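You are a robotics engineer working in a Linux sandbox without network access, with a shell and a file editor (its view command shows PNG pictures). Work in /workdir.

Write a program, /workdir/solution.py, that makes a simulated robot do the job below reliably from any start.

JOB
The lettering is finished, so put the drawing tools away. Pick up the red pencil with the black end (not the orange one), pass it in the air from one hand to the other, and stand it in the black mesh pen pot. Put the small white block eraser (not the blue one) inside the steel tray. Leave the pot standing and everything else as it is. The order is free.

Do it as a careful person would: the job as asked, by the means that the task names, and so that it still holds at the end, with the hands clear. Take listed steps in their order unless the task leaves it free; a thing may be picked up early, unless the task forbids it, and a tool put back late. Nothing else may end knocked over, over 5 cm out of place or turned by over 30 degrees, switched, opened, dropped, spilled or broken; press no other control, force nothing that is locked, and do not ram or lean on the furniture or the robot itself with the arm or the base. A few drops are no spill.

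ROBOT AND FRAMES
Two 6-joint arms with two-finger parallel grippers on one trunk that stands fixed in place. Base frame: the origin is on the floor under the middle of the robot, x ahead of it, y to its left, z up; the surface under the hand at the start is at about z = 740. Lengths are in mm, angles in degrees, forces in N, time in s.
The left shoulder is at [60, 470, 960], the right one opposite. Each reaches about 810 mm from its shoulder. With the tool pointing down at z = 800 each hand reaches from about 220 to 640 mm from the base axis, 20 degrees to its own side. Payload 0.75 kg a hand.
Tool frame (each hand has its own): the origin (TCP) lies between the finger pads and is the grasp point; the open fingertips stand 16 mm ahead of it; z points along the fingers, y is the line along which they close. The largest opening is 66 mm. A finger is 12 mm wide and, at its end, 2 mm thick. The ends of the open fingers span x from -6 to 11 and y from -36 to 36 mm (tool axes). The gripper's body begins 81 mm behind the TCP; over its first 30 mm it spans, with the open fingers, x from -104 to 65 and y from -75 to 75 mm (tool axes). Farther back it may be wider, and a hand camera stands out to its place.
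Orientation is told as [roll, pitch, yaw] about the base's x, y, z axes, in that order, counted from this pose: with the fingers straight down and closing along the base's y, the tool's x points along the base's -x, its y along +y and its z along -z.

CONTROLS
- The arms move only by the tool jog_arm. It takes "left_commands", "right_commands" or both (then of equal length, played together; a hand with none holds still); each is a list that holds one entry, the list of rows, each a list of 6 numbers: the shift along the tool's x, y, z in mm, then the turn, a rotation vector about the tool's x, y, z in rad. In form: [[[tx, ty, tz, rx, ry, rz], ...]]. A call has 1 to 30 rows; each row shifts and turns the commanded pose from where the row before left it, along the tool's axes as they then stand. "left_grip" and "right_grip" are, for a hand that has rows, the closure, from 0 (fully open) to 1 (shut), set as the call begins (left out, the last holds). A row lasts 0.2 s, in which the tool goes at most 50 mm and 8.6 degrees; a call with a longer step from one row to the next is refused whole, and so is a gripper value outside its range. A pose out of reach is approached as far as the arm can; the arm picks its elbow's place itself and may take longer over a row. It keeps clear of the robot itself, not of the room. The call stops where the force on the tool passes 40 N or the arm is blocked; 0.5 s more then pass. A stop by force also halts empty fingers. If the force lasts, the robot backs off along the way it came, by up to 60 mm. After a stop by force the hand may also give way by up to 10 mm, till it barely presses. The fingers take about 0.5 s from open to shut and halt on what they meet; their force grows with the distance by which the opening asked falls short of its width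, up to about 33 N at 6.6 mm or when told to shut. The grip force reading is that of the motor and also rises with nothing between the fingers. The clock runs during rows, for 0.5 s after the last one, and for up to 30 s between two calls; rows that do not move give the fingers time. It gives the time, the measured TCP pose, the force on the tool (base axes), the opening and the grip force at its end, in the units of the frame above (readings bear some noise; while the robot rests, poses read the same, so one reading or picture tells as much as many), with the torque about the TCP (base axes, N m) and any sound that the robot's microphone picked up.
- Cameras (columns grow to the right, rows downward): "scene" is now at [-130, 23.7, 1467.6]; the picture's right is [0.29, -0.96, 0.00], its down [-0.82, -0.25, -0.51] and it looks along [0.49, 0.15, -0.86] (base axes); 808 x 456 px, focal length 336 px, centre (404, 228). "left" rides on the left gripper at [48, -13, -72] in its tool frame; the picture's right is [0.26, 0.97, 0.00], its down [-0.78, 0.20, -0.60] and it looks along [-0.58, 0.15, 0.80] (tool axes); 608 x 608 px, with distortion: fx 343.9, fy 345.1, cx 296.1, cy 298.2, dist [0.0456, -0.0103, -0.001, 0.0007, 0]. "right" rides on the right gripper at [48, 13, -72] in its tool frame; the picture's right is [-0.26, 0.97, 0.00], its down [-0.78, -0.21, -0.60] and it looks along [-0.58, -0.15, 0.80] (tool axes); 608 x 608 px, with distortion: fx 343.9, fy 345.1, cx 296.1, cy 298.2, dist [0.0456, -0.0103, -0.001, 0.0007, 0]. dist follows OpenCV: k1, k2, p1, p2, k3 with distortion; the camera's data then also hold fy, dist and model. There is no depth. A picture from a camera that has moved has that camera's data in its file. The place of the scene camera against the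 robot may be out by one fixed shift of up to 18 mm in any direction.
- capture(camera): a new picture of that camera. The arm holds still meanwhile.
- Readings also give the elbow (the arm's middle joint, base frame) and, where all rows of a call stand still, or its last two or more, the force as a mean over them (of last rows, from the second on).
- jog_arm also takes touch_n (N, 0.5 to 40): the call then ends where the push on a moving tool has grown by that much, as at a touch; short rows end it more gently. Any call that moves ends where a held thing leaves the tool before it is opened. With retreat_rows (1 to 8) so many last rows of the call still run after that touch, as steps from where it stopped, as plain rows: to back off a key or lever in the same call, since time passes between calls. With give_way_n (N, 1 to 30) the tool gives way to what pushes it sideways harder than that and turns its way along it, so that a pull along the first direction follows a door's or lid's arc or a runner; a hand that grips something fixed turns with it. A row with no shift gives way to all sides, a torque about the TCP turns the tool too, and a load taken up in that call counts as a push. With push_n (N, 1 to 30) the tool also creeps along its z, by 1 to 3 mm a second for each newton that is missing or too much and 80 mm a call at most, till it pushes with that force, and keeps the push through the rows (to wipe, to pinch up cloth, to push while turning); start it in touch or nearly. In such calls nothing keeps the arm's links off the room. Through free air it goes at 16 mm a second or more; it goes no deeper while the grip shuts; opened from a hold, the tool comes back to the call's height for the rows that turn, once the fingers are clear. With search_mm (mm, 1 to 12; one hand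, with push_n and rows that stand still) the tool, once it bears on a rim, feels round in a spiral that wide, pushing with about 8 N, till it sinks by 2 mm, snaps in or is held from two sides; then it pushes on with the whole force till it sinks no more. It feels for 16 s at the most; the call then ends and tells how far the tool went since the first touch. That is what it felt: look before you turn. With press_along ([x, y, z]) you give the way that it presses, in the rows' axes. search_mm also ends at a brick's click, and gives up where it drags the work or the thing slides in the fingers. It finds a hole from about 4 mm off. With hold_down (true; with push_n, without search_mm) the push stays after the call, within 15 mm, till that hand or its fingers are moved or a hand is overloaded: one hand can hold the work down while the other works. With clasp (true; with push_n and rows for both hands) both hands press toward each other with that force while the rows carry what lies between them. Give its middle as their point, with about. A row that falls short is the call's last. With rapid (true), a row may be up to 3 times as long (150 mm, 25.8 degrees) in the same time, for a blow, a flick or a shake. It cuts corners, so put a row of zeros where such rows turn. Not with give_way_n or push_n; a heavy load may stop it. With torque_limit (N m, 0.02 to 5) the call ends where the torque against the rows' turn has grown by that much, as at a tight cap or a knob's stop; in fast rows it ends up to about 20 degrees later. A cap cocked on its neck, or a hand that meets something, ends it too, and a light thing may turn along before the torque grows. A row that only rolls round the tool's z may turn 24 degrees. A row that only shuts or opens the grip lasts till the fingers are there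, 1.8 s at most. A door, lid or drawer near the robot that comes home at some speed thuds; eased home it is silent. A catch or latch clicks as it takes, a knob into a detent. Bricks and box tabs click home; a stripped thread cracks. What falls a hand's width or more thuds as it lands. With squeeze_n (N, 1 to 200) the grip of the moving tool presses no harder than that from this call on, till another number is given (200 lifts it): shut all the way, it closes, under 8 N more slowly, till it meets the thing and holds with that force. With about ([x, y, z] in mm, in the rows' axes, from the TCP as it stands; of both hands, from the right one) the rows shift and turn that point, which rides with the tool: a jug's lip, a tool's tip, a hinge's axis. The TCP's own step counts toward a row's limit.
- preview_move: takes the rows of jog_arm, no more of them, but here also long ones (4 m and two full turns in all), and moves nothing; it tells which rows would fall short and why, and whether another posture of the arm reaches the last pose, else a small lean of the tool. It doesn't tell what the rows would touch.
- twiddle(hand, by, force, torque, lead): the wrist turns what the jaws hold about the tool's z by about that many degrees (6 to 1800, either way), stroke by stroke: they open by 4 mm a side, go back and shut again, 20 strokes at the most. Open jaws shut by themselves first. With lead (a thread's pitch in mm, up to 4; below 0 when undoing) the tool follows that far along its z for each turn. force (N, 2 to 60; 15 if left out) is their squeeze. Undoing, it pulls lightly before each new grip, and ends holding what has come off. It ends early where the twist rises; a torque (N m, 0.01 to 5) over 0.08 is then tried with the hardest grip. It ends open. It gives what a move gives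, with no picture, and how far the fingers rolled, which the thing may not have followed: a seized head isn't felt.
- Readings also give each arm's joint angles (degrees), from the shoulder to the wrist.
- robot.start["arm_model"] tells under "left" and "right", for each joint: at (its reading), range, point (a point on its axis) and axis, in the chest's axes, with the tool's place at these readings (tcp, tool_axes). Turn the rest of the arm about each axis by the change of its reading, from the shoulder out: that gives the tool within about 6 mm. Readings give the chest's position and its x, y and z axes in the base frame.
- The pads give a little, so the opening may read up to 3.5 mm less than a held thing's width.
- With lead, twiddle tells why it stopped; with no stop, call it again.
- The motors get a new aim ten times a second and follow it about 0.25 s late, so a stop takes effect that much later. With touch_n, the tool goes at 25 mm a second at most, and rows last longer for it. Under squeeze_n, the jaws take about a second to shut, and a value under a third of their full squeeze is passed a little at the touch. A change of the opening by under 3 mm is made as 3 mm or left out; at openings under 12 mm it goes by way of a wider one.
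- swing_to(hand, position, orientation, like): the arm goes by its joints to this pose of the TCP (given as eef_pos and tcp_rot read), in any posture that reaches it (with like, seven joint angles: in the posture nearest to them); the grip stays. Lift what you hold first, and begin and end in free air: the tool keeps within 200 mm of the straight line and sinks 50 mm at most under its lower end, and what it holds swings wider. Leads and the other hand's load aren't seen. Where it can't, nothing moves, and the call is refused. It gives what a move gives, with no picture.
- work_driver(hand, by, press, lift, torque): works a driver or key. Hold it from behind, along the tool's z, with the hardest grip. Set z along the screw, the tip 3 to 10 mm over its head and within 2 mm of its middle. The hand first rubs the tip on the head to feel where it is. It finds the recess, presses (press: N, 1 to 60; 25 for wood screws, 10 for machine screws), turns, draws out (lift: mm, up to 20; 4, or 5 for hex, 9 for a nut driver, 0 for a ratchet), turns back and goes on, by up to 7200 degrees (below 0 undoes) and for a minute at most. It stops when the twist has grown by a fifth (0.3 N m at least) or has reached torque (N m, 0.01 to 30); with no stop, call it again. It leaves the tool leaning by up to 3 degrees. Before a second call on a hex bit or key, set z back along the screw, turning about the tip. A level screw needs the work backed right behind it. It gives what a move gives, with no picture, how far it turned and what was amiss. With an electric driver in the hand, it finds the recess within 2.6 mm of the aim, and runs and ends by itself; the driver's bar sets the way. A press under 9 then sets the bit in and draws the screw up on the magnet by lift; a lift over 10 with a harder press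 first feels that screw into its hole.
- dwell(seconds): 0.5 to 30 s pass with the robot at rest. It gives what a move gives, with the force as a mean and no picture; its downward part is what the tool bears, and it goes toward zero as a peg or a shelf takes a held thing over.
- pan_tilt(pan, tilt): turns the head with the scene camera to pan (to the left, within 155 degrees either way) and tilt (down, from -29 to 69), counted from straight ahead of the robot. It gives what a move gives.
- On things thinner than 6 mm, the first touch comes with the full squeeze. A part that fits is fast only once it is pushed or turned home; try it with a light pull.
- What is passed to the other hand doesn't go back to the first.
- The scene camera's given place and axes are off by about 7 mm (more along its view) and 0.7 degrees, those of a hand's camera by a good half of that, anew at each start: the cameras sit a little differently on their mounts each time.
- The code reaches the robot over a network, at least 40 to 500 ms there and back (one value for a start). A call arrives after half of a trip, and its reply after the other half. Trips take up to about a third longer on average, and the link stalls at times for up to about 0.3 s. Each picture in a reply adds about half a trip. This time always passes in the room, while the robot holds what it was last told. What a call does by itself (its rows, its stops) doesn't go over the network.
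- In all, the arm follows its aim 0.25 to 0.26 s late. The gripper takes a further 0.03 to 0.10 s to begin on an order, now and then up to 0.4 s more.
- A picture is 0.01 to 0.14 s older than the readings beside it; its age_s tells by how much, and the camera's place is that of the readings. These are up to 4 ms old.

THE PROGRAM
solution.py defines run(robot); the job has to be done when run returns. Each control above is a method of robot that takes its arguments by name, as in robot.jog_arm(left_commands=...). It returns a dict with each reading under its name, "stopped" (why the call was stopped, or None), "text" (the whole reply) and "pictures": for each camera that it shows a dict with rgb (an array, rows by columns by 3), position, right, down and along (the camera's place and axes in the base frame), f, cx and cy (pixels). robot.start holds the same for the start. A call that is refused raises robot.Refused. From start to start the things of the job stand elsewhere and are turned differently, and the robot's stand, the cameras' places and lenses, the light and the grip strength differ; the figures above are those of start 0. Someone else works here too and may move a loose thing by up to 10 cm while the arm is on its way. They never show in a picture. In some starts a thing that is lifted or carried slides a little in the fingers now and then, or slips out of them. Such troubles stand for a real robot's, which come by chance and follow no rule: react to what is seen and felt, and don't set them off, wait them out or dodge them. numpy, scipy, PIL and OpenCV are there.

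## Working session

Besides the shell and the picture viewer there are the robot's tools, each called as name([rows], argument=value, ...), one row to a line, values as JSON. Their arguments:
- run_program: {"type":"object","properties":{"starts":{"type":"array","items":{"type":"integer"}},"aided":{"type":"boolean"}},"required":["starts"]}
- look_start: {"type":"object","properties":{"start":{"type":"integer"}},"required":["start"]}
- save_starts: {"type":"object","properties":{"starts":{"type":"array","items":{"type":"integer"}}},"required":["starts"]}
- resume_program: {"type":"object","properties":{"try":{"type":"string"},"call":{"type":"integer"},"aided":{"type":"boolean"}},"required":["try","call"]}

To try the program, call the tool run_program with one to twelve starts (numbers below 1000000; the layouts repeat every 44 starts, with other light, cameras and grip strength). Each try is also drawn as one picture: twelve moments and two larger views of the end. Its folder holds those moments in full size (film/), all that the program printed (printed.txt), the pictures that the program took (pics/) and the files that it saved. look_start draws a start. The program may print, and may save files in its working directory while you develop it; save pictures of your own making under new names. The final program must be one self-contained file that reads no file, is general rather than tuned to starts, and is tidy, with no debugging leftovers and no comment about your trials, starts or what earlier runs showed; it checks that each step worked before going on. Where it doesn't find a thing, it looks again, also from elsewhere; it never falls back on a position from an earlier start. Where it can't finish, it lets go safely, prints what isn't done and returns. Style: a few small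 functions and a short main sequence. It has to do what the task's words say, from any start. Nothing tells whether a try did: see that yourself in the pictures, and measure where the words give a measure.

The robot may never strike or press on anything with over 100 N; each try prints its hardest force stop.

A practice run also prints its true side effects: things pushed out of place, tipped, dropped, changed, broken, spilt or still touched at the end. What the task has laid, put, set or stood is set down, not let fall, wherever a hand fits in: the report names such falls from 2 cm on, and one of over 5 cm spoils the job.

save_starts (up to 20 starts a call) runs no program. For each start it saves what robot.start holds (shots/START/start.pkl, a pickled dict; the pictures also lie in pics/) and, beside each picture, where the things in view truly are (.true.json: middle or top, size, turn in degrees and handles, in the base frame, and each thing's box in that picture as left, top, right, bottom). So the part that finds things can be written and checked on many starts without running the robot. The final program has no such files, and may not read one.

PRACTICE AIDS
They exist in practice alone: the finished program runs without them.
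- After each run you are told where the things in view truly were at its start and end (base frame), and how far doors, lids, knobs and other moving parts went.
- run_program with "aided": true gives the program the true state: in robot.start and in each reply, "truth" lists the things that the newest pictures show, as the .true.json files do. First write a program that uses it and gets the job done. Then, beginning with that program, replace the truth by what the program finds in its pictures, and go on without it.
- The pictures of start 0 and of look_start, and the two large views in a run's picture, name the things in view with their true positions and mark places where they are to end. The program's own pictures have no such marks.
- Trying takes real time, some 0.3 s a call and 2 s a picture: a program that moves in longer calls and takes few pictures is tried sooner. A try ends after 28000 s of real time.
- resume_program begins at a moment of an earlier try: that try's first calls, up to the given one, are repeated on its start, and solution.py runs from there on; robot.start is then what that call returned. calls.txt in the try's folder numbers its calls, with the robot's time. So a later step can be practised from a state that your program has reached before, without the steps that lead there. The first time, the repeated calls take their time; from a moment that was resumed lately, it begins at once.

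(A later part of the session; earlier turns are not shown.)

```bash
cd /workdir && cat src/e_plan.py src/f_steps.py; cat dev/hook.py dev/env.py dev/build.sh dev/trace.py dev/sum.py dev/pics.py dev/x1.py
```

```text
# ---------------------------------------------------------------- planning

class Desk:
    """What the head camera shows of the desk. `error` takes its places to where a hand finds them."""

    def __init__(self, rig):
        self.picture = rig.head_picture()
        self.view = View(self.picture, np.array([500.0, -40.0, DESK + 4]), (300, 520), 2)
        self.pot = find_pot(self.view)
        self.pencil = find_pencil(self.view)
        self.error = np.zeros(3)

    def clutter(self):
        """A mask of all that is neither bare wood nor a flat sheet, nor the pencil."""
        view = self.view
        sheets = cv2.morphologyEx(whiteness(view), cv2.MORPH_OPEN, view.disc(35)) > 0.5
        sheets = cv2.dilate(sheets.astype(np.uint8), view.disc(20)) * (greyness(view) > 0)
        things = ((greyness(view) > 0.35) & (sheets == 0)).astype(np.uint8)
        return cv2.morphologyEx(things, cv2.MORPH_OPEN, view.disc(5)) > 0


def beyond(value, limit, scale):
    return (np.maximum(value - limit, 0) / scale) ** 2


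def awkwardness(hand, pose):
    """A cost for poses at the end of the arm's reach, with a straight wrist, or near the end of its roll."""
    angles, stretch = joint_angles(hand, pose)
    bend, roll = abs(angles[..., 5]), abs(angles[..., 6])
    return (beyond(stretch, 545, 14) + beyond(stretch, 570, 2) + beyond(-bend, -25, 8)
            + beyond(roll, 0, 150) + beyond(roll, 140, 8))


def raised(hand, pose, height):
    """The pose at another height, drawn toward the shoulder as far as the arm's reach asks."""
    inward = heading(bearing(shoulder(hand) - pose.p + WRIST_TO_TCP * pose.R[:, 2]))
    places = at_height(pose.p, height) + np.arange(0, 200, 2)[:, None] * inward
    limit = max(joint_angles(hand, pose)[1], 560)
    return Pose(places[np.argmax(joint_angles(hand, Pose(places, pose.R))[1] <= limit)], pose.R)


def outlook(hand, place, pot):
    """A high pose from which the hand's camera sees a place on the desk between the fingers, past the pot."""
    aside, distance = np.array(list(product(range(-60, 61, 15), range(80, 340, 20)))).T
    yaw = bearing(shoulder(hand) - place) + aside
    poses = Pose(at_height(place, LOOK_HEIGHT) + distance[:, None] * heading(yaw), tool_axes(yaw))
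    cost = 4 * awkwardness(hand, poses) + (aside / 50) ** 2 + ((distance - 80) / 100) ** 2
    if pot is not None:
        sight = place + np.linspace(0, 0.36, 8)[:, None, None] * (distance[:, None] + 48) * heading(yaw)
        cost += beyond(-apart(sight, pot).min(0), -POT_RADIUS - 25, 8)
    best = np.argmin(cost)
    return Pose(poses.p[best], poses.R[best])


def best_reach(hand, desk, room, gap, places, yaws, costs, most_roll=12):
    """The least costly way to put the fingertips on the desk at one of the places, each with its yaw and cost."""
    pitches, rolls = np.arange(-32, 45, 4), np.linspace(-most_roll, most_roll, 7)
    k, pitch, roll = (a.ravel() for a in np.meshgrid(range(len(places)), pitches, rolls))
    R = tool_axes(yaws[k], pitch, roll)
    poses = Pose(places[k] - (FINGERTIP - 4) * R[..., 2], R)
    shape = gripper_points(hand, gap)
    points = poses.p[:, None] + np.einsum("nij,mj->nmi", R, shape)
    height = points[..., 2] - DESK
    cost = (costs[k] + (pitch / 25) ** 2 + (1.5 * roll / most_roll) ** 2 + awkwardness(hand, poses)
            + beyond(-height[:, shape[:, 2] < -50].min(1), -25, 7))
    if desk.pot is not None:
        beside, above = apart(points, desk.pot + desk.error) - POT_RADIUS, height - POT_HEIGHT
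        clear = np.maximum(beside, above).min(1)
        cost += beyond(-clear, -32, 10)
    cells = np.moveaxis((points - desk.error - desk.view.points[0, 0])[..., :2] / desk.view.step, -1, 0)
    clear = ndimage.map_coordinates(room, cells, order=0, mode="nearest") + np.maximum(height - 30, 0)
    cost += beyond(-clear.min(1), -14, 7)
    best = np.argmin(cost)
    return cost[best], Pose(poses.p[best], R[best])


def room_around(desk, pencil_too=True, but=None):
    """A map of the distance to the nearest low thing on the desk, but for the one at a given place."""
    things = desk.clutter()
    if but is not None:
        things &= apart(desk.view.points, but - desk.error) > 30
    if pencil_too and desk.pencil is not None:
        offset = desk.view.points - desk.pencil.p
        along = np.clip(offset @ desk.pencil.along, -PENCIL_LENGTH / 2, PENCIL_LENGTH / 2)
        things |= apart(offset, along[..., None] * desk.pencil.along) < 4
    return ndimage.distance_transform_edt(~things) * desk.view.step


def plan_eraser_grasp(hand, desk, eraser):
    side, askew = np.array(list(product((0, 90, 180, 270), (-24, -12, 0, 12, 24)))).T
    places = np.tile(at_height(eraser.p, DESK + 4), (len(side), 1))
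    return best_reach(hand, desk, room_around(desk, but=eraser.p), ERASER_GAP, places,
                      bearing(eraser.along) + side + askew, (askew / 16) ** 2 + (side % 180 > 0))


def plan_pencil_grasp(hand, desk, pencil, offsets):
    """A grasp at one of the offsets from the pencil's middle, toward the camera's side; the first is best."""
    end, askew, offset = np.array(list(product((0, 180), range(-48, 49, 12), offsets))).T
    yaws = bearing(pencil.along) + end
    places = at_height(pencil.p, DESK + 4) + offset[:, None] * heading(yaws)
    return best_reach(hand, desk, room_around(desk, pencil_too=False), PENCIL_GAP, places, yaws + askew,
                      (askew / 22) ** 2 + ((offset - offsets[0]) / 25) ** 2, most_roll=6)


# ---------------------------------------------------------------- steps

def survey(rig):
    for arm in (rig.right, rig.left):
        arm.park()
    return Desk(rig)


def look_over(arm, find, place, pot):
    """Find a thing near a place with the hand's camera, from high above."""
    arm.travel(outlook(arm.hand, place, pot))
    return find(View(arm.look(), at_height(place, DESK + 5), (130, 130), 1.5))


def check_held(arm, name):
    if arm.gap < 2.5:
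        raise Setback(f"the {name} is not in the {arm.hand} hand")


def pick_up(arm, name, thing, grasp, gap, width):
    """Come down on a thing, steering by the hand's camera, and lift it."""
    find, size = (find_pencil, 100) if name == "pencil" else (find_eraser, 60)
    arm.grip(gap)
    arm.move(raised(arm.hand, grasp, grasp.p[2] + 150), within=15)
    for height in (65, 28):
        arm.move(raised(arm.hand, grasp, grasp.p[2] + height))
        seen = find(View(arm.look(), thing.p, (size, size), 1))
        if seen is None:
            raise Setback(f"the {name} is no longer under the hand")
        change = seen.p - thing.p
        if name == "pencil":
            change = seen.p - grasp.p - FINGERTIP * grasp.R[:, 2]
            change -= (change @ seen.along) * seen.along
        if np.hypot(*change[:2]) > 30:
            raise Setback(f"the {name} has been moved")
        grasp = Pose(grasp.p + at_height(change, 0), grasp.R)
        thing = Thing(thing.p + at_height(change, 0), seen.along)
    arm.move(Pose(grasp.p + 24 * UP, grasp.R), within=3)
    arm.press_down(40)
    arm.grip(width + 5)
    arm.press_down(8)
    arm.grip(0)
    check_held(arm, name)
    arm.rise(CARRY_HEIGHT)
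    check_held(arm, name)


def set_down(arm, name, pose):
    arm.move(raised(arm.hand, pose, CARRY_HEIGHT), within=15)
    arm.move(Pose(pose.p + 30 * UP, pose.R))
    check_held(arm, name)
    arm.press_down(45)
    arm.grip(min(arm.gap + 20, FULL_GAP))
    arm.rise(TRAVEL_HEIGHT)
    arm.grip(FULL_GAP)


def put_eraser_away(rig):
    desk = survey(rig)
    tray = find_tray(View(desk.picture, np.array([480.0, 60.0, DESK + 22]), (320, 520), 4))
    desk.view.wanted = desk.view.seen & (abs(desk.view.points[..., 1]) < 400)
    rough = find_eraser(desk.view)
    costs = {arm: plan_eraser_grasp(arm.hand, desk, rough)[0] for arm in (rig.left, rig.right)}
    arm = rig.left if costs[rig.left] < costs[rig.right] + 6 else rig.right
    eraser = look_over(arm, find_eraser, rough.p, desk.pot)
    desk.error = at_height(eraser.p - rough.p, 0)
    _, grasp = plan_eraser_grasp(arm.hand, desk, eraser)
    pick_up(arm, "eraser", eraser, grasp, ERASER_GAP + 12 * abs(grasp.R[:, 1] @ eraser.along), 20 + 12 * (abs(grasp.R[:, 1] @ eraser.along) > .7))
    if arm is rig.right:
        places = np.array(list(product(range(300, 520, 25), range(-60, 160, 25), [DESK + 4])))
        room = room_around(desk, but=eraser.p)
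        cost = beyond(apart(places, shoulder("left")), 560, 30) + beyond(-apart(places, desk.pot), -170, 25)
        set_down(arm, "eraser", best_reach("right", desk, room - 35, ERASER_GAP, places,
                                           bearing(shoulder("right") - places), cost)[1])
        return put_eraser_away(rig)
    spot = free_spot(View(desk.picture, at_height(tray.p, DESK + 4), (160, 160), 2), tray) + desk.error
    set_down(arm, "eraser", Pose(spot + FINGERTIP * UP, tool_axes(bearing(shoulder("left") - spot))))


def red_end(picture, near, axis):
    """Where the red part of a pencil held in the air ends, in the direction of `axis`, as far as one picture tells."""
    across = unit(np.cross(axis, near - picture.position))
    ends = find_red_line(View(picture, near - 30 * axis, (90, 70), 1, axis, across), range(-30, 31, 5), 45)
    if ends is None:
        raise Setback("the pencil is not to be seen in the hand")
    return ends[np.argmax(ends @ axis)]


def hand_over(rig, desk, slant, offset):
    left, right = rig.left, rig.right
    pitch = 90 - (GRIP_SLANT - slant) / 2
    place = max((np.array([430.0, y, 965.0]) for y in (-60, 20, 100)), key=lambda p: min(apart(p, desk.pot), 110) - abs(p[1]) / 50)
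    aside = Pose(np.array([420.0, -110.0, 940.0]), tool_axes(-90.0, 30.0))
    right.move(aside, within=30)
    right.move(Pose(place, tool_axes(-90.0, pitch)))
    check_held(right, "pencil")
    axis = right.pose.R @ [-np.cos(np.radians(slant)), 0, np.sin(np.radians(slant))]
    top = right.pose.p + 12 * right.pose.R[:, 2] + (PENCIL_RED / 2 + offset) * axis
    R = tool_axes(90.0, pitch)
    left.travel(Pose(top - 120 * R[:, 2], R))
    sights = []
    for side in (-40, -25, 0, 25, 0, -25):
        left.jog(Pose(top - 75 * R[:, 2] + side * R[:, 1] - 30 * axis, R))
        picture = left.look()
        sights.append((picture.position, unit(red_end(picture, top, axis) - picture.position)))
    sights = sights[1], sights[3]
    across = [np.eye(3) - np.outer(ray, ray) for _, ray in sights]
    print("top kin", top)
    top = np.linalg.solve(sum(across), sum(a @ start for a, (start, _) in zip(across, sights)))
    print("top tri", top)
    left.move(Pose(top - 10 * axis - 40 * R[:, 2], R), within=4)
    top = red_end(left.look(), top, axis)
    print("top near", top)
    left.move(Pose(top - 10 * axis + 8 * R[:, 2], R), within=3, pace=10)
    left.look(); rig.head_picture()
    left.grip(0)
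    left.look()
    check_held(left, "pencil")
    right.grip(50)
    right.shift(-90 * right.pose.R[:, 2], within=20)
    check_held(left, "pencil")
    right.grip(FULL_GAP)
    right.move(aside._replace(p=aside.p - 100 * Y), within=30)
    right.park()


def stand_in_pot(rig, desk):
    arm, pot = rig.left, desk.pot
    down = np.array([np.cos(np.radians(GRIP_SLANT)), 0, np.sin(np.radians(GRIP_SLANT))])
    foot = (PENCIL_LENGTH - 31) * down
    hover = DESK + POT_HEIGHT + 30
    turn = np.arange(0, 41, 5)
    R = tool_axes(90.0 + turn, 90 - GRIP_SLANT + 10)
    poses = Pose(at_height(pot + desk.error, hover) - R @ foot, R)
    best = np.argmin(awkwardness("left", poses) + (turn / 60) ** 2)
    arm.move(Pose(poses.p[best], R[best]))
    for _ in range(5):
        picture, tool = rig.head_picture(), arm.pose
        pot = find_pot(View(picture, pot + 4 * UP, (140, 140), 2))
        end = red_end(picture, tool.p + tool.R @ (foot - 21 * down), tool.R @ down) + 21 * tool.R @ down
        miss = at_height(pot - picture.onto(end, (tool.p + tool.R @ foot)[2]), 0)
        print("miss", miss, pot)
        if np.linalg.norm(miss) < 6:
            break
        arm.shift(miss, within=4)
    arm.press_down(75)
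    rig.head_picture()
    arm.press_down(75)
    rig.head_picture()
    check_held(arm, "pencil")
    arm.grip(30)
    arm.shift(-90 * arm.pose.R[:, 2] + 15 * UP, within=20)
    arm.grip(FULL_GAP)
    arm.look()


def put_pencil_away(rig):
    desk = survey(rig)
    pencil = look_over(rig.right, find_pencil, desk.pencil.p, desk.pot)
    desk.error = at_height(pencil.p - desk.pencil.p, 0)
    _, grasp = plan_pencil_grasp("right", desk, pencil, (22, 5, 38))
    far = pencil.along * -np.sign(pencil.along @ grasp.R[:, 0])
    offset = (pencil.p - grasp.p - 12 * grasp.R[:, 2]) @ far
    pick_up(rig.right, "pencil", pencil, grasp, PENCIL_GAP + 25 * abs(grasp.R[:, 1] @ pencil.along), 8)
    hand_over(rig, desk, np.degrees(np.arcsin(-grasp.R[2, 0])), offset)
    stand_in_pot(rig, desk)


def run(robot):
    rig = Rig(robot)
    rig.call("pan_tilt", pan=0, tilt=48)
    for job in (put_eraser_away, put_pencil_away):
        try:
            job(rig)
        except Setback as setback:
            print(setback)
    survey(rig)


# ---- dev hook
import pickle, traceback, sys as _sys
np.set_printoptions(precision=1, suppress=True, linewidth=170)
_run = run
class _Proxy:
    def __init__(s, robot):
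        s._r, s.log, s.start, s.Refused, s.last = robot, [], robot.start, robot.Refused, robot.start
        s.log.append(dict(fn='start', where='', args={}, r={k: v for k, v in robot.start.items() if k != 'text'}))
    def __getattr__(s, name):
        f = getattr(s._r, name)
        def g(**k):
            where = '/'.join(x.name for x in traceback.extract_stack()[:-1] if x.filename == __file__ and x.name not in ('run', 'call', 'play', 'capture', '<module>'))
            try: r = f(**k)
            except s.Refused as e:
                s.log.append(dict(fn=name, where=where, args=k, r={'text': 'REFUSED %s' % e})); raise
            s.log.append(dict(fn=name, where=where, args=k, r=dict(r)))
            return r
        return g
def run(robot):
    p = _Proxy(robot)
    try: _run(p)
    except Exception: traceback.print_exc(file=_sys.stdout)
    pickle.dump(p.log, open('log.pkl', 'wb'))
import sys,glob,pickle; sys.path.insert(0,'/workdir/dev')
exec(''.join(open(f).read() for f in sorted(glob.glob('/workdir/src/*.py'))))
from data import *
from layouts import layout
np.set_printoptions(precision=1,suppress=True,linewidth=170)
def rpose(r,h): return Pose(np.array(r[h+'_eef_pos'],float), Rotation.from_euler('xyz',r[h+'_tcp_rot'],degrees=True).as_matrix()@FINGERS_DOWN)
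def show(v,k=1):
    a=v.rgb if hasattr(v,'rgb') else v
    if a.ndim==2: a=np.dstack([a]*3)
    a=np.clip(a,0,255).astype(np.uint8)[::-1,::-1,::-1].copy()
    return cv2.resize(a,None,fx=k,fy=k,interpolation=cv2.INTER_CUBIC) if k!=1 else a
def at(v,p,k=1):
    d=np.asarray(p,float)-v.points[0,0]; n,m=v.points.shape[:2]
    return (int(round((m-1-d@v.v/v.step+.5)*k-.5)),int(round((n-1-d@v.u/v.step+.5)*k-.5)))
def put(im,t): cv2.putText(im,str(t),(3,14),0,.5,(0,255,255),1); return im
def save(ims,cols,n='a'): cv2.imwrite(f'/workdir/view/{n}.png',mosaic(ims,cols))
def readings(L,n): return [e['r'] for e in L[:n] if 'left_eef_pos' in e['r']][-1]
def handpic(L,n):
    h=L[n]['args']['camera']; r=readings(L,n); t=rpose(r,h); s=L[0]['r']
    o=camera_offset(s['pictures'][h],rpose(s,h),s[h+'_finger_gap'])
    return Picture(L[n]['r']['pictures'][h],t.p+t.R@o),t,r[h+'_finger_gap']
#!/bin/bash
cd /workdir; if [ "$1" = final ]; then cat src/*.py > solution.py; else cat src/*.py dev/hook.py $1 > solution.py; fi
python3 -c "import ast;ast.parse(open('solution.py').read())"
import sys,pickle,glob,numpy as np
np.set_printoptions(precision=0,suppress=True,linewidth=200)
d=sorted(glob.glob('/workdir/runs/'+sys.argv[1]))[-1]; L=pickle.load(open(d+'/log.pkl','rb'))
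a=int(sys.argv[2]) if len(sys.argv)>2 else 0; b=int(sys.argv[3]) if len(sys.argv)>3 else 9999
f=lambda v:'('+','.join('%.0f'%x for x in v)+')'
for n,e in enumerate(L):
    if not a<=n<=b or n==0: continue
    k,r=e['args'],e['r']; w='/'.join(e['where'].split('/')[-3:])
    if e['fn']=='capture': print(n,w,'PIC',k['camera']); continue
    h=k.get('hand') or ('left' if 'left_commands' in k else 'right')
    if h+'_eef_pos' not in r: print(n,w,r['text']); continue
    rows=np.array(k[h+'_commands'][0]) if h+'_commands' in k else None
    print(n,w,h[0],'' if rows is None else 'd%.0f'%np.linalg.norm(rows[:,:3],axis=1).sum(),f(r[h+'_eef_pos']),f(r[h+'_tcp_rot']),'F'+f(r[h+'_contact_force']),'g%.1f'%r[h+'_finger_gap'],'q'+f(r[h+'_joint angles'][4:]),r['stopped'] or '')
import sys,pickle,glob,numpy as np
sys.path.insert(0,'/workdir/dev')
from data import logs
from base import pose
np.set_printoptions(precision=0,suppress=True,linewidth=200)
def things(r):
    return {t['name']:np.array(t['centre']) for t in r.get('truth') or [] if 'centre' in t and not(t['name']=='eraser' and t['size'][0]>40) and t['name']!='paper ball'}
for i,L in logs(sys.argv[1]):
    T={};ev=[];last=None
    for n,e in enumerate(L):
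        r=e['r']
        for k,c in things(r).items():
            if k in T and k not in('HB pencil','eraser') and np.linalg.norm(c-T[k])>2.5: ev.append('%d %s %s'%(n,k,c-T[k]))
            T[k]=c
        if r.get('stopped'): ev.append('%d STOP %s'%(n,r['stopped']))
        if 'REFUSED' in r.get('text',''): ev.append('%d REF'%n)
        if 'left_eef_pos' in r: last=r
        w=e['where'].split('/')
        if 'push_n' in e['args']:
            h='left' if 'left_commands' in e['args'] else 'right'; ev.append('%d z%.0f'%(n,r[h+'_eef_pos'][2]))
        for h in('left','right'):
            if e['args'].get(h+'_grip')==1: ev.append('g%.1f'%r[h+'_finger_gap'])
    print(i,'; '.join(ev))
exec(open('/workdir/dev/env.py').read())
ims=[]; S=380
for a in sys.argv[1:]:
    if 'start' in a: d=sorted(glob.glob('/workdir/runs/'+a))[-1]; L=pickle.load(open(d+'/log.pkl','rb')); continue
    n=int(a); e=L[n]; c=e['args']['camera']; im=e['r']['pictures'][c]['rgb'][:,:,::-1]
    im=cv2.resize(im[60:340,280:560] if c=='scene' else im,(S,S),interpolation=cv2.INTER_AREA if c!='scene' else cv2.INTER_CUBIC)
    ims.append(put(im,'%s %d %s'%(d.split('_')[-1],n,c)))
save(ims,min(len(ims),4))
def _run(robot):
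    robot.start['pictures']={h:robot.capture(camera=h)['pictures'][h] for h in SIDE}
    rig=Rig(robot)
    def t(arm,pose,tag):
        try:
            arm.swing(pose); print(tag,'ok',arm.pose.p,rig.readings[arm.hand+'_joint angles'],rig.readings['time']); return True
        except Setback as e: print(tag,e)
    r,l=rig.right,rig.left
    r.rise(990)
    for y,z,pitch in((100,965,90.5),(20,965,90.5),(20,1000,90.5),(20,1000,80)):
        if t(r,Pose(np.array([430.,y,z]),tool_axes(-90.,pitch)),(y,z,pitch)): break
    r.park()
    for y,z,pitch in((100,965,90.5),(20,965,90.5),(20,1000,90.5),(20,1000,80)):
        if t(r,Pose(np.array([430.,y,z]),tool_axes(-90.,pitch)),('park',y,z,pitch)): break
    r.park()
    for y in(60,140,220):
        t(l,Pose(np.array([430.,y,1040]),tool_axes(90.,90.)),('left',y)); l.park()
    t(l,Pose(np.array([430.,180,1040]),tool_axes(128.,90.)),('left radial',y))
    l.move(Pose(np.array([430.,60,1040]),tool_axes(90.,90.))); print(l.pose.p,rig.readings['left_joint angles'])
    l.park()
```

```bash
cd /workdir; python3 dev/sum.py '012_*'; for s in 27 2 19; do echo == $s; cat runs/012_start$s/printed.txt; done; ls runs/012_start27 runs/012_start27/film; cat dev/data.py dev/layouts.py
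```

```text
1 15 z766; 17 z765; g27.7; 24 z763; 41 z760; 43 z759; g17.6; 49 z761; 69 z758; 71 z758; g6.7; g3.4; 111 z929; 113 z861; 116 pen pot [-3.  3.  0.]
2 14 z761; 16 z760; g17.5; 18 pen pot [-9. -2. -1.]; 22 z760; 39 z758; 41 z758; g17.5; 47 z763; 64 z755; 66 z755; g6.8; g2.3; 94 STOP stopped (left hand): the held thing left the tool; the commanded pose is now the measured one
19 16 z762; 18 z761; g17.1; 23 z778; 40 z761; 41 STOP stopped in row 1 (right hand): the force on the tool passed its limit at 40 N (the readings are from after the stop); the commanded pose is now the measured one; 42 z760; g6.1; g2.6; 81 z929; 83 pen pot [ 2. -3.  0.]; 83 z888
21 16 z758; 18 z758; g17.7; 23 z776; 40 z757; 42 z757; g6.8; g2.7; 81 z929; 83 z872
27 15 z758; 17 z758; g17.7; 22 z761; 40 z757; 42 z757; g18.4; 47 z777; 64 z756; 66 z756; g6.2; g4.3; 106 z947; 108 z870
30 16 z764; 18 z763; g17.5; 23 z764; 41 z756; 43 z756; g17.5; 48 z775; 65 z755; 66 STOP stopped in row 2 (right hand): the held thing left the tool; the commanded pose is now the measured one; 67 z756; g6.5; 69 lettered sheet [-5. -1.  0.]; g3.2; 108 z927; 110 z877
== 27
top kin [ 430.4   70.2 1047.8]
top tri [ 432.5  115.  1028.8]
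top near [ 433.7  117.2 1033.1]
miss [ 1.4 42.5  0. ] [ 350. -110.  740.]
miss [0.1 0.4 0. ] [ 350. -110.  740.]
== 2
top kin [ 429.8   31.4 1050.5]
top tri [ 428.2   30.5 1051. ]
top near [ 428.6   30.6 1050.1]
the pencil is not in the left hand
Traceback (most recent call last):
  File "solution.py", line 744, in run
    try: _run(p)
         ~~~~^^^
  File "solution.py", line 721, in run
    survey(rig)
    ~~~~~~^^^^^
  File "solution.py", line 549, in survey
    arm.park()
    ~~~~~~~~^^
  File "solution.py", line 428, in park
    self.travel(Pose(np.array([280.0, 420.0 * side, TRAVEL_HEIGHT]), tool_axes(180.0 - 10 * side)))
    ~~~~~~~~~~~^^^^^^^^^^^^^^^^^^^^^^^^^^^^^^^^^^^^^^^^^^^^^^^^^^^^^^^^^^^^^^^^^^^^^^^^^^^^^^^^^^^^
  File "solution.py", line 409, in travel
    self.swing(goal)
    ~~~~~~~~~~^^^^^^
  File "solution.py", line 397, in swing
    raise Setback(f"the {self.hand} arm was stopped ({self.rig.readings['stopped']})")
<run_path>.Setback: the right arm was stopped (stopped (left hand): the held thing left the tool; the commanded pose is now the measured one)
== 19
top kin [ 426.3  140.1 1044.8]
top tri [ 429.   144.5 1041.8]
top near [ 426.6  144.1 1041.2]
miss [-18.4 -16.3   0. ] [446. -62. 740.]
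miss [-0.6  2.3  0. ] [446. -62. 740.]
runs/012_start27:
calls.txt
film
film.png
log.pkl
pics
printed.txt
solution.py

runs/012_start27/film:
00_0s.png
01_12s.png
02_29s.png
03_47s.png
04_60s.png
05_80s.png
06_88s.png
07_110s.png
08_132s.png
09_151s.png
10_166s.png
11_179s.png
import glob,pickle,re,numpy as np
def logs(pat):
    for d in sorted(glob.glob('/workdir/runs/'+pat),key=lambda s:(s.split('_')[0],int(s.split('start')[1]))):
        try: yield int(d.split('start')[1]),pickle.load(open(d+'/log.pkl','rb'))
        except FileNotFoundError: pass
def collected():
    for i,L in logs('006_start[456]'): yield i,L
    for i,L in logs('007_*'): yield i,L
def truth(L):
    T={}
    for e in L[::-1]:
        for t in e['truth'] or []:
            if 'centre' in t and not(t['name']=='eraser' and t['size'][0]>40): T[t['name']]=t
    return T
def mosaic(ims,cols):
    ims=list(ims)
    while len(ims)%cols: ims.append(ims[0]*0)
    return np.vstack([np.hstack(ims[k:k+cols]) for k in range(0,len(ims),cols)])
import json,pickle
def layout(i):
    T={}
    for c in ['scene','left','right']:
        for t in json.load(open(f'/workdir/shots/{i}/pics/000_{c}.true.json'))['things']:
            if 'centre' in t:
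                n=t['name']
                if n=='eraser' and t['size'][0]>40: n='blue'
                if n=='paper ball' and t['centre'][2]<756: n='ball2'
                T[n]=t
    return T
```

```bash
cd /workdir && python3 dev/trace.py '012_start27' 1 200
```

```text
1  r  (354,-223,1056) (-0,0,0) F(-0,-1,-0) g66.0 q(0,91,40) 
2 park/travel/swing r  (280,-419,976) (-0,1,10) F(11,3,5) g66.0 q(0,75,3) 
3 park/travel/swing l  (280,418,976) (0,2,-10) F(11,-4,4) g66.0 q(0,75,3) 
4 survey/__init__/head_picture PIC scene
5 look_over/travel/swing r  (440,-151,938) (-0,1,40) F(-16,-15,-4) g66.0 q(-0,81,0) 
6 put_eraser_away/look_over/look PIC right
7 put_eraser_away/pick_up/grip r d0 (440,-150,938) (-0,1,40) F(-16,-14,-5) g48.0 q(-0,81,0) 
8 pick_up/move/jog r d64 (488,-128,906) (-0,-4,-12) F(-19,-15,-1) g48.0 q(-3,80,52) 
9 pick_up/move/jog r d85 (499,-124,827) (1,-4,-12) F(5,4,6) g48.0 q(-3,69,52) 
10 put_eraser_away/pick_up/look PIC right
11 pick_up/move/jog r d44 (498,-129,783) (0,-4,-12) F(4,4,4) g48.0 q(-3,64,52) 
12 put_eraser_away/pick_up/look PIC right
13 pick_up/move/jog r d5 (499,-132,775) (-0,-4,-12) F(-19,-16,2) g48.0 q(-4,64,52) 
14 pick_up/move/jog r d6 (502,-134,777) (-0,-4,-12) F(-18,-14,1) g48.0 q(-3,64,52) 
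15 put_eraser_away/pick_up/press_down r d0 (503,-132,758) (0,-4,-12) F(-18,-13,9) g47.1 q(-3,62,52) 
16 put_eraser_away/pick_up/grip r d0 (504,-131,758) (0,-4,-12) F(2,2,6) g25.2 q(-3,62,52) 
17 put_eraser_away/pick_up/press_down r d0 (504,-130,758) (0,-4,-12) F(-10,-8,11) g24.3 q(-3,61,52) 
18 put_eraser_away/pick_up/grip r d0 (504,-130,758) (0,-4,-12) F(-19,-14,9) g17.7 q(-3,61,52) 
19 rise/move/jog r d162 (494,-141,890) (-2,-3,-12) F(-2,-4,-8) g17.7 q(-3,80,51) 
20 set_down/move/jog r d264 (296,26,940) (-2,-6,65) F(-11,-23,-6) g17.7 q(-2,79,1) 
21 set_down/move/jog r d155 (296,40,787) (-0,-4,65) F(-10,-20,4) g17.7 q(-0,64,0) 
22 put_eraser_away/set_down/press_down r d0 (297,43,761) (0,-4,65) F(-6,-14,7) g17.7 q(0,62,-0) 
23 put_eraser_away/set_down/grip r d0 (303,40,761) (-0,-4,65) F(-2,-8,10) g37.1 q(-0,62,-0) 
24 rise/move/jog r d222 (282,8,955) (0,-2,65) F(-1,-2,-9) g37.7 q(0,85,-0) 
25 put_eraser_away/set_down/grip r d0 (282,8,956) (0,-2,65) F(2,2,-6) g65.7 q(0,85,-0) 
26 rise/move/jog r d25 (279,3,980) (0,-2,65) F(-2,-3,-9) g65.7 q(0,89,-0) 
27 park/travel/swing r  (280,-420,977) (0,1,10) F(12,3,4) g65.7 q(0,75,2) 
28 park/travel/swing l  (279,420,976) (0,1,-10) F(3,-1,-0) g66.0 q(0,75,3) 
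29 survey/__init__/head_picture PIC scene
30 look_over/travel/swing l  (254,146,941) (0,1,-59) F(-6,11,-0) g66.0 q(0,70,0) 
31 put_eraser_away/look_over/look PIC left
32 put_eraser_away/pick_up/grip l d0 (254,145,940) (0,1,-59) F(-5,10,0) g48.0 q(0,70,0) 
33 pick_up/move/jog l d94 (283,63,906) (-0,0,-102) F(-7,16,-1) g48.0 q(0,71,-41) 
34 pick_up/move/jog l d85 (285,59,827) (0,-0,-102) F(2,-3,5) g48.0 q(0,58,-41) 
35 put_eraser_away/pick_up/look PIC left
36 pick_up/move/jog l d44 (292,61,783) (-0,0,-102) F(-1,1,5) g48.0 q(0,54,-42) 
37 put_eraser_away/pick_up/look PIC left
38 pick_up/move/jog l d6 (294,60,776) (-0,0,-102) F(-8,13,5) g48.0 q(-0,53,-42) 
39 pick_up/move/jog l d5 (296,57,779) (0,0,-102) F(-8,12,2) g48.0 q(-0,54,-42) 
40 put_eraser_away/pick_up/press_down l d0 (297,56,757) (0,0,-102) F(-6,10,11) g48.6 q(-0,51,-42) 
41 put_eraser_away/pick_up/grip l d0 (295,56,757) (-0,0,-102) F(-4,5,13) g26.5 q(0,51,-42) 
42 put_eraser_away/pick_up/press_down l d0 (295,56,757) (-0,0,-102) F(-3,3,8) g26.1 q(0,51,-42) 
43 put_eraser_away/pick_up/grip l d0 (296,56,756) (0,0,-102) F(-2,2,4) g18.4 q(-0,51,-42) 
44 rise/move/jog l d164 (294,60,902) (-1,1,-102) F(-1,0,-9) g18.3 q(-0,73,-42) 
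45 set_down/move/jog l d198 (316,252,926) (-1,-1,-40) F(11,-10,-1) g18.3 q(1,63,-1) 
46 set_down/move/jog l d136 (319,253,801) (-0,-1,-39) F(3,-1,6) g18.3 q(0,38,0) 
47 put_eraser_away/set_down/press_down l d0 (318,253,777) (-0,-1,-39) F(0,0,6) g17.7 q(0,34,0) 
48 put_eraser_away/set_down/grip l d0 (319,253,777) (-0,-2,-39) F(4,-2,5) g37.7 q(0,34,0) 
49 rise/move/jog l d203 (317,253,966) (-0,0,-39) F(0,-0,-9) g37.7 q(0,72,0) 
50 put_eraser_away/set_down/grip l d0 (318,252,968) (-0,0,-39) F(2,-2,-7) g65.7 q(0,72,1) 
51 park/travel/swing r  (279,-420,977) (-0,1,10) F(2,-0,-1) g65.7 q(0,75,2) 
52 rise/move/jog l d12 (317,254,978) (-0,0,-39) F(0,-2,-9) g65.7 q(0,74,0) 
53 park/travel/swing l  (282,418,976) (-0,1,-10) F(10,-3,0) g65.7 q(0,74,2) 
54 survey/__init__/head_picture PIC scene
55 look_over/travel/swing r  (449,-165,938) (-0,1,38) F(-17,-14,-5) g65.7 q(-0,81,0) 
56 put_pencil_away/look_over/look PIC right
57 put_pencil_away/pick_up/grip r d0 (450,-164,938) (-0,1,38) F(-17,-14,-5) g42.7 q(-0,81,0) 
58 pick_up/move/jog r d140 (568,-103,902) (2,-36,-11) F(-17,-17,-0) g42.7 q(-32,58,67) 
59 pick_up/move/jog r d83 (576,-97,825) (3,-36,-12) F(5,5,6) g42.7 q(-37,50,74) 
60 put_pencil_away/pick_up/look PIC right
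61 pick_up/move/jog r d43 (570,-100,783) (2,-36,-11) F(4,4,4) g42.7 q(-39,47,78) 
62 put_pencil_away/pick_up/look PIC right
63 pick_up/move/jog r d6 (568,-101,777) (2,-36,-11) F(4,5,5) g42.7 q(-40,46,79) 
64 put_pencil_away/pick_up/press_down r d0 (566,-103,756) (2,-36,-11) F(-13,-11,9) g42.1 q(-42,44,81) 
65 put_pencil_away/pick_up/grip r d0 (567,-100,756) (2,-36,-11) F(-18,-16,8) g13.0 q(-41,44,81) 
66 put_pencil_away/pick_up/press_down r d0 (567,-100,756) (2,-36,-11) F(-18,-17,9) g12.7 q(-41,44,81) 
67 put_pencil_away/pick_up/grip r d0 (568,-99,757) (2,-36,-11) F(-10,-8,9) g6.2 q(-41,44,81) 
68 rise/move/jog r d163 (562,-107,885) (-1,-34,-9) F(-2,-4,-9) g6.2 q(-33,59,67) 
69 hand_over/move/jog r d152 (419,-110,944) (-0,-30,90) F(-1,-0,-9) g6.2 q(30,55,-69) 
70 hand_over/move/jog r d133 (431,19,985) (-173,-79,-97) F(-13,-10,5) g6.2 q(124,70,-142) 
71 hand_over/move/jog r d20 (430,22,967) (-179,-79,-91) F(-8,-8,6) g6.2 q(126,71,-143) 
72 travel/move/jog l d155 (361,298,943) (0,0,-30) F(-9,5,-1) g65.7 q(-0,68,0) 
73 hand_over/travel/swing l  (536,195,1154) (-178,-86,148) F(0,1,6) g65.7 q(-1,-28,1) 
74 travel/move/jog l d166 (429,187,1024) (-179,-80,89) F(-12,1,4) g65.7 q(-73,-88,41) 
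75 put_pencil_away/hand_over/jog l d70 (393,133,1009) (176,-79,93) F(3,0,5) g65.7 q(-66,-85,34) 
76 put_pencil_away/hand_over/look PIC left
77 put_pencil_away/hand_over/jog l d13 (401,130,1004) (-177,-80,87) F(-11,3,4) g65.7 q(-66,-85,36) 
78 put_pencil_away/hand_over/look PIC left
79 put_pencil_away/hand_over/jog l d29 (430,131,1007) (-179,-79,89) F(-11,4,5) g65.7 q(-67,-84,39) 
80 put_pencil_away/hand_over/look PIC left
81 put_pencil_away/hand_over/jog l d25 (456,131,1007) (-179,-79,89) F(-13,4,4) g65.7 q(-68,-84,42) 
82 put_pencil_away/hand_over/look PIC left
83 put_pencil_away/hand_over/jog l d25 (436,130,993) (-173,-80,83) F(13,-4,-8) g65.7 q(-68,-84,39) 
84 put_pencil_away/hand_over/look PIC left
85 put_pencil_away/hand_over/jog l d33 (406,131,1006) (179,-80,92) F(12,-5,-7) g65.7 q(-66,-84,35) 
86 put_pencil_away/hand_over/look PIC left
87 hand_over/move/jog l d33 (427,151,1023) (174,-79,96) F(-10,2,3) g65.7 q(-69,-86,39) 
88 hand_over/move/jog l d12 (431,150,1016) (179,-79,90) F(-12,2,3) g65.7 q(-69,-86,40) 
89 put_pencil_away/hand_over/look PIC left
90 hand_over/move/jog l d46 (435,107,1024) (179,-80,91) F(-11,7,3) g65.7 q(-66,-80,42) 
91 put_pencil_away/hand_over/look PIC left
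92 put_pencil_away/hand_over/head_picture PIC scene
93 put_pencil_away/hand_over/grip l d0 (438,107,1025) (177,-80,93) F(-4,3,2) g4.3 q(-66,-80,42) 
94 put_pencil_away/hand_over/look PIC left
95 put_pencil_away/hand_over/grip r d0 (430,23,966) (-180,-79,-90) F(-6,-3,4) g50.0 q(126,71,-143) 
96 shift/move/jog r d90 (430,-62,933) (173,-79,-84) F(12,9,-10) g50.0 q(121,82,-148) 
97 put_pencil_away/hand_over/grip r d0 (429,-64,934) (173,-79,-83) F(8,6,-9) g66.0 q(121,82,-148) 
98 hand_over/move/jog r d146 (420,-214,938) (0,-31,90) F(-2,-1,-10) g66.0 q(35,56,-84) 
99 rise/move/jog r d42 (419,-214,979) (0,-30,90) F(-0,-1,-9) g66.0 q(32,63,-79) 
100 park/travel/swing r  (282,-418,976) (0,1,10) F(11,4,2) g66.0 q(0,74,2) 
101 stand_in_pot/move/jog l d253 (364,-134,1002) (2,-84,-82) F(-8,14,3) g4.3 q(-49,-32,41) 
102 put_pencil_away/stand_in_pot/head_picture PIC scene
103 shift/move/jog l d43 (367,-98,982) (-3,-83,-77) F(10,-15,1) g4.3 q(-48,-36,38) 
104 shift/move/jog l d21 (366,-90,1003) (-0,-85,-80) F(10,-16,0) g4.3 q(-48,-38,38) 
105 put_pencil_away/stand_in_pot/head_picture PIC scene
106 put_pencil_away/stand_in_pot/press_down l d0 (366,-91,947) (17,-86,-98) F(0,-1,5) g4.3 q(-40,-46,28) 
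107 put_pencil_away/stand_in_pot/head_picture PIC scene
108 put_pencil_away/stand_in_pot/press_down l d0 (366,-90,870) (14,-87,-95) F(-7,9,10) g4.2 q(-35,-53,20) 
109 put_pencil_away/stand_in_pot/head_picture PIC scene
110 put_pencil_away/stand_in_pot/grip l d0 (366,-90,865) (11,-86,-91) F(-5,7,6) g30.2 q(-35,-53,20) 
111 shift/move/jog l d92 (350,-4,868) (-3,-85,-78) F(7,-9,-10) g30.2 q(-38,-62,17) 
112 put_pencil_away/stand_in_pot/grip l d0 (350,-3,868) (-3,-85,-78) F(7,-9,-11) g66.0 q(-38,-63,17) 
113 put_pencil_away/stand_in_pot/look PIC left
114 park/travel/swing r  (279,-420,976) (0,1,10) F(4,0,-1) g66.0 q(0,75,3) 
115 rise/move/jog l d111 (350,0,981) (2,-86,-83) F(6,-6,-8) g66.0 q(-45,-51,29) 
116 travel/move/jog l d322 (533,196,1151) (-169,-86,139) F(2,-0,-10) g66.0 q(-2,-28,2) 
117 park/travel/swing l  (361,297,936) (0,0,-30) F(-10,7,-3) g66.0 q(0,67,-0) 
118 park/travel/swing l  (282,418,976) (-0,1,-10) F(11,-3,1) g66.0 q(0,74,2) 
119 survey/__init__/head_picture PIC scene
```

```bash
cd /workdir && python3 dev/pics.py 012_start27 76 80 89 91 94 92 105 109 113 119 012_start2 $(python3 - <<'E'
import pickle
L=pickle.load(open('/workdir/runs/012_start2/log.pkl','rb'))
print(' '.join(str(n) for n,e in enumerate(L) if e['fn']=='capture' and n>86 and e['args']['camera']=='left'))
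E
); python3 dev/trace.py '012_start2' 60 200; python3 dev/trace.py '012_start19' 8 46
```

```text
60 put_pencil_away/pick_up/look PIC right
61 pick_up/move/jog r d42 (501,-286,783) (0,16,-44) F(5,1,6) g31.9 q(15,66,53) 
62 put_pencil_away/pick_up/look PIC right
63 pick_up/move/jog r d4 (498,-287,778) (0,16,-44) F(6,1,5) g31.9 q(16,65,53) 
64 put_pencil_away/pick_up/press_down r d0 (497,-288,755) (0,16,-44) F(-7,-5,12) g31.5 q(16,63,52) 
65 put_pencil_away/pick_up/grip r d0 (498,-287,755) (0,16,-44) F(-7,-3,11) g13.9 q(16,63,52) 
66 put_pencil_away/pick_up/press_down r d0 (498,-287,755) (0,16,-44) F(5,-0,9) g13.9 q(16,63,52) 
67 put_pencil_away/pick_up/grip r d0 (498,-287,755) (0,16,-44) F(1,-1,9) g6.8 q(16,62,52) 
68 rise/move/jog r d165 (494,-287,896) (-2,18,-44) F(-2,-1,-10) g6.8 q(14,84,58) 
69 hand_over/move/jog r d197 (420,-112,943) (-1,-29,90) F(6,3,-3) g6.8 q(28,54,-68) 
70 hand_over/move/jog r d135 (430,18,980) (-5,-74,95) F(-14,-11,2) g6.8 q(95,48,-117) 
71 hand_over/move/jog r d16 (430,22,967) (-0,-75,90) F(-14,-12,3) g6.8 q(97,49,-119) 
72 hand_over/travel/swing l  (427,149,1075) (-3,-73,-87) F(-12,6,-1) g65.9 q(81,67,-106) 
73 put_pencil_away/hand_over/jog l d68 (394,101,1047) (3,-75,-94) F(1,1,5) g65.9 q(90,59,-116) 
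74 put_pencil_away/hand_over/look PIC left
75 put_pencil_away/hand_over/jog l d12 (401,103,1035) (-1,-74,-88) F(-13,6,0) g65.9 q(89,59,-116) 
76 put_pencil_away/hand_over/look PIC left
77 put_pencil_away/hand_over/jog l d29 (430,105,1040) (-0,-74,-90) F(-14,5,-0) g65.9 q(86,61,-112) 
78 put_pencil_away/hand_over/look PIC left
79 put_pencil_away/hand_over/jog l d25 (455,105,1040) (-1,-75,-89) F(-14,5,-1) g65.9 q(85,62,-111) 
80 put_pencil_away/hand_over/look PIC left
81 put_pencil_away/hand_over/jog l d25 (435,104,1028) (-6,-74,-85) F(18,-6,-3) g65.9 q(86,62,-112) 
82 put_pencil_away/hand_over/look PIC left
83 put_pencil_away/hand_over/jog l d33 (404,104,1040) (2,-75,-91) F(15,-5,-2) g65.9 q(89,59,-116) 
84 put_pencil_away/hand_over/look PIC left
85 hand_over/move/jog l d44 (422,73,1066) (4,-75,-94) F(-12,8,-1) g65.9 q(87,57,-109) 
86 hand_over/move/jog l d16 (429,68,1052) (0,-74,-90) F(-14,7,-1) g65.9 q(86,57,-109) 
87 put_pencil_away/hand_over/look PIC left
88 hand_over/move/jog l d48 (427,24,1037) (1,-74,-91) F(-12,10,1) g65.9 q(88,53,-108) 
89 put_pencil_away/hand_over/look PIC left
90 put_pencil_away/hand_over/head_picture PIC scene
91 put_pencil_away/hand_over/grip l d0 (429,24,1038) (4,-74,-94) F(-12,9,1) g2.3 q(88,52,-109) 
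92 put_pencil_away/hand_over/look PIC left
93 rise/move/jog r d14 (428,24,964) (6,-75,84) F(-5,-3,-6) g6.8 q(96,49,-116) 
94 park/travel/swing r  (395,-78,993) (3,-56,84) F(-12,-8,-3) g6.1 q(67,45,-92) stopped (left hand): the held thing left the tool; the commanded pose is now the measured one
8 pick_up/move/jog l d173 (613,103,902) (0,-35,-30) F(-16,12,0) g48.1 q(-4,43,6) 
9 pick_up/move/jog l d84 (622,94,819) (0,-36,-30) F(-19,13,3) g48.1 q(-5,34,8) 
10 put_eraser_away/pick_up/look PIC left
11 pick_up/move/jog l d43 (612,77,783) (0,-36,-30) F(-13,11,4) g48.1 q(-9,30,13) 
12 put_eraser_away/pick_up/look PIC left
13 pick_up/move/jog l d10 (604,81,764) (0,-35,-30) F(12,-10,-4) g48.1 q(-8,28,12) 
14 pick_up/move/jog l d15 (605,86,765) (0,-35,-30) F(19,-15,-10) g48.1 q(-8,28,12) 
15 pick_up/move/jog l d13 (606,86,776) (-0,-36,-30) F(8,-6,-8) g48.1 q(-7,28,11) 
16 put_eraser_away/pick_up/press_down l d0 (615,82,762) (-0,-38,-30) F(-15,12,8) g48.1 q(-9,24,13) 
17 put_eraser_away/pick_up/grip l d0 (613,78,761) (-0,-38,-30) F(-18,13,10) g25.2 q(-9,24,13) 
18 put_eraser_away/pick_up/press_down l d0 (614,78,761) (0,-38,-30) F(-6,4,9) g24.9 q(-9,24,13) 
19 put_eraser_away/pick_up/grip l d0 (614,78,761) (-0,-38,-30) F(-15,9,9) g17.1 q(-8,24,13) 
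20 rise/move/jog l d159 (605,87,884) (0,-36,-30) F(1,-2,-8) g17.1 q(-5,40,9) 
21 set_down/move/jog l d308 (379,286,930) (-0,-2,-30) F(12,-8,-2) g17.1 q(1,64,-0) 
22 set_down/move/jog l d140 (379,290,802) (0,-1,-30) F(2,-0,5) g17.1 q(0,41,-0) 
23 put_eraser_away/set_down/press_down l d0 (378,290,778) (0,-1,-30) F(1,-1,6) g17.1 q(0,37,-0) 
24 put_eraser_away/set_down/grip l d0 (378,290,777) (0,-1,-30) F(-4,2,4) g37.1 q(0,38,-0) 
25 rise/move/jog l d203 (374,292,966) (-0,1,-30) F(2,-0,-8) g37.1 q(0,74,-0) 
26 put_eraser_away/set_down/grip l d0 (374,292,968) (0,1,-30) F(4,-2,-5) g66.1 q(-0,74,-0) 
27 park/travel/swing r  (279,-421,976) (0,1,10) F(2,1,-1) g66.1 q(0,75,3) 
28 rise/move/jog l d12 (375,292,978) (0,1,-30) F(2,-0,-7) g66.1 q(-0,76,-0) 
29 park/travel/swing l  (281,419,976) (-0,1,-11) F(10,-4,4) g66.1 q(0,75,2) 
30 survey/__init__/head_picture PIC scene
31 look_over/travel/swing r  (497,-209,938) (-0,1,31) F(-20,-13,-6) g66.1 q(-0,83,0) 
32 put_pencil_away/look_over/look PIC right
33 put_pencil_away/pick_up/grip r d0 (497,-208,938) (0,1,31) F(-21,-12,-4) g42.9 q(0,84,-0) 
34 pick_up/move/jog r d142 (612,-136,902) (4,-32,-2) F(-20,-15,-1) g42.9 q(-20,53,45) 
35 pick_up/move/jog r d84 (626,-126,821) (4,-32,-2) F(-22,-16,3) g42.9 q(-22,47,48) 
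36 put_pencil_away/pick_up/look PIC right
37 pick_up/move/jog r d39 (628,-124,789) (5,-33,-2) F(5,4,4) g42.9 q(-24,42,51) 
38 put_pencil_away/pick_up/look PIC right
39 pick_up/move/jog r d13 (623,-128,778) (4,-32,-2) F(6,5,5) g42.9 q(-24,41,52) 
40 put_pencil_away/pick_up/press_down r d0 (622,-129,761) (4,-32,-2) F(-12,-9,9) g43.2 q(-25,40,53) 
41 put_pencil_away/pick_up/grip r d0 (623,-130,761) (4,-32,-2) F(-1,-1,-1) g23.2 q(-26,40,53) stopped in row 1 (right hand): the force on the tool passed its limit at 40 N (the readings are from after the stop); the commanded pose is now the measured one
42 put_pencil_away/pick_up/press_down r d0 (624,-130,760) (4,-33,-3) F(-19,-12,12) g23.5 q(-26,39,54) 
43 put_pencil_away/pick_up/grip r d0 (627,-130,763) (4,-33,-3) F(-16,-12,11) g6.1 q(-27,39,54) 
44 rise/move/jog r d157 (612,-139,880) (3,-30,-2) F(-4,-2,-8) g5.8 q(-20,53,45) 
45 rise/move/jog r d40 (615,-141,920) (4,-33,-3) F(-2,-3,-9) g5.8 q(-21,54,46) 
46 hand_over/move/jog r d199 (423,-109,950) (-2,-31,91) F(14,11,-2) g5.8 q(30,54,-69) 
```

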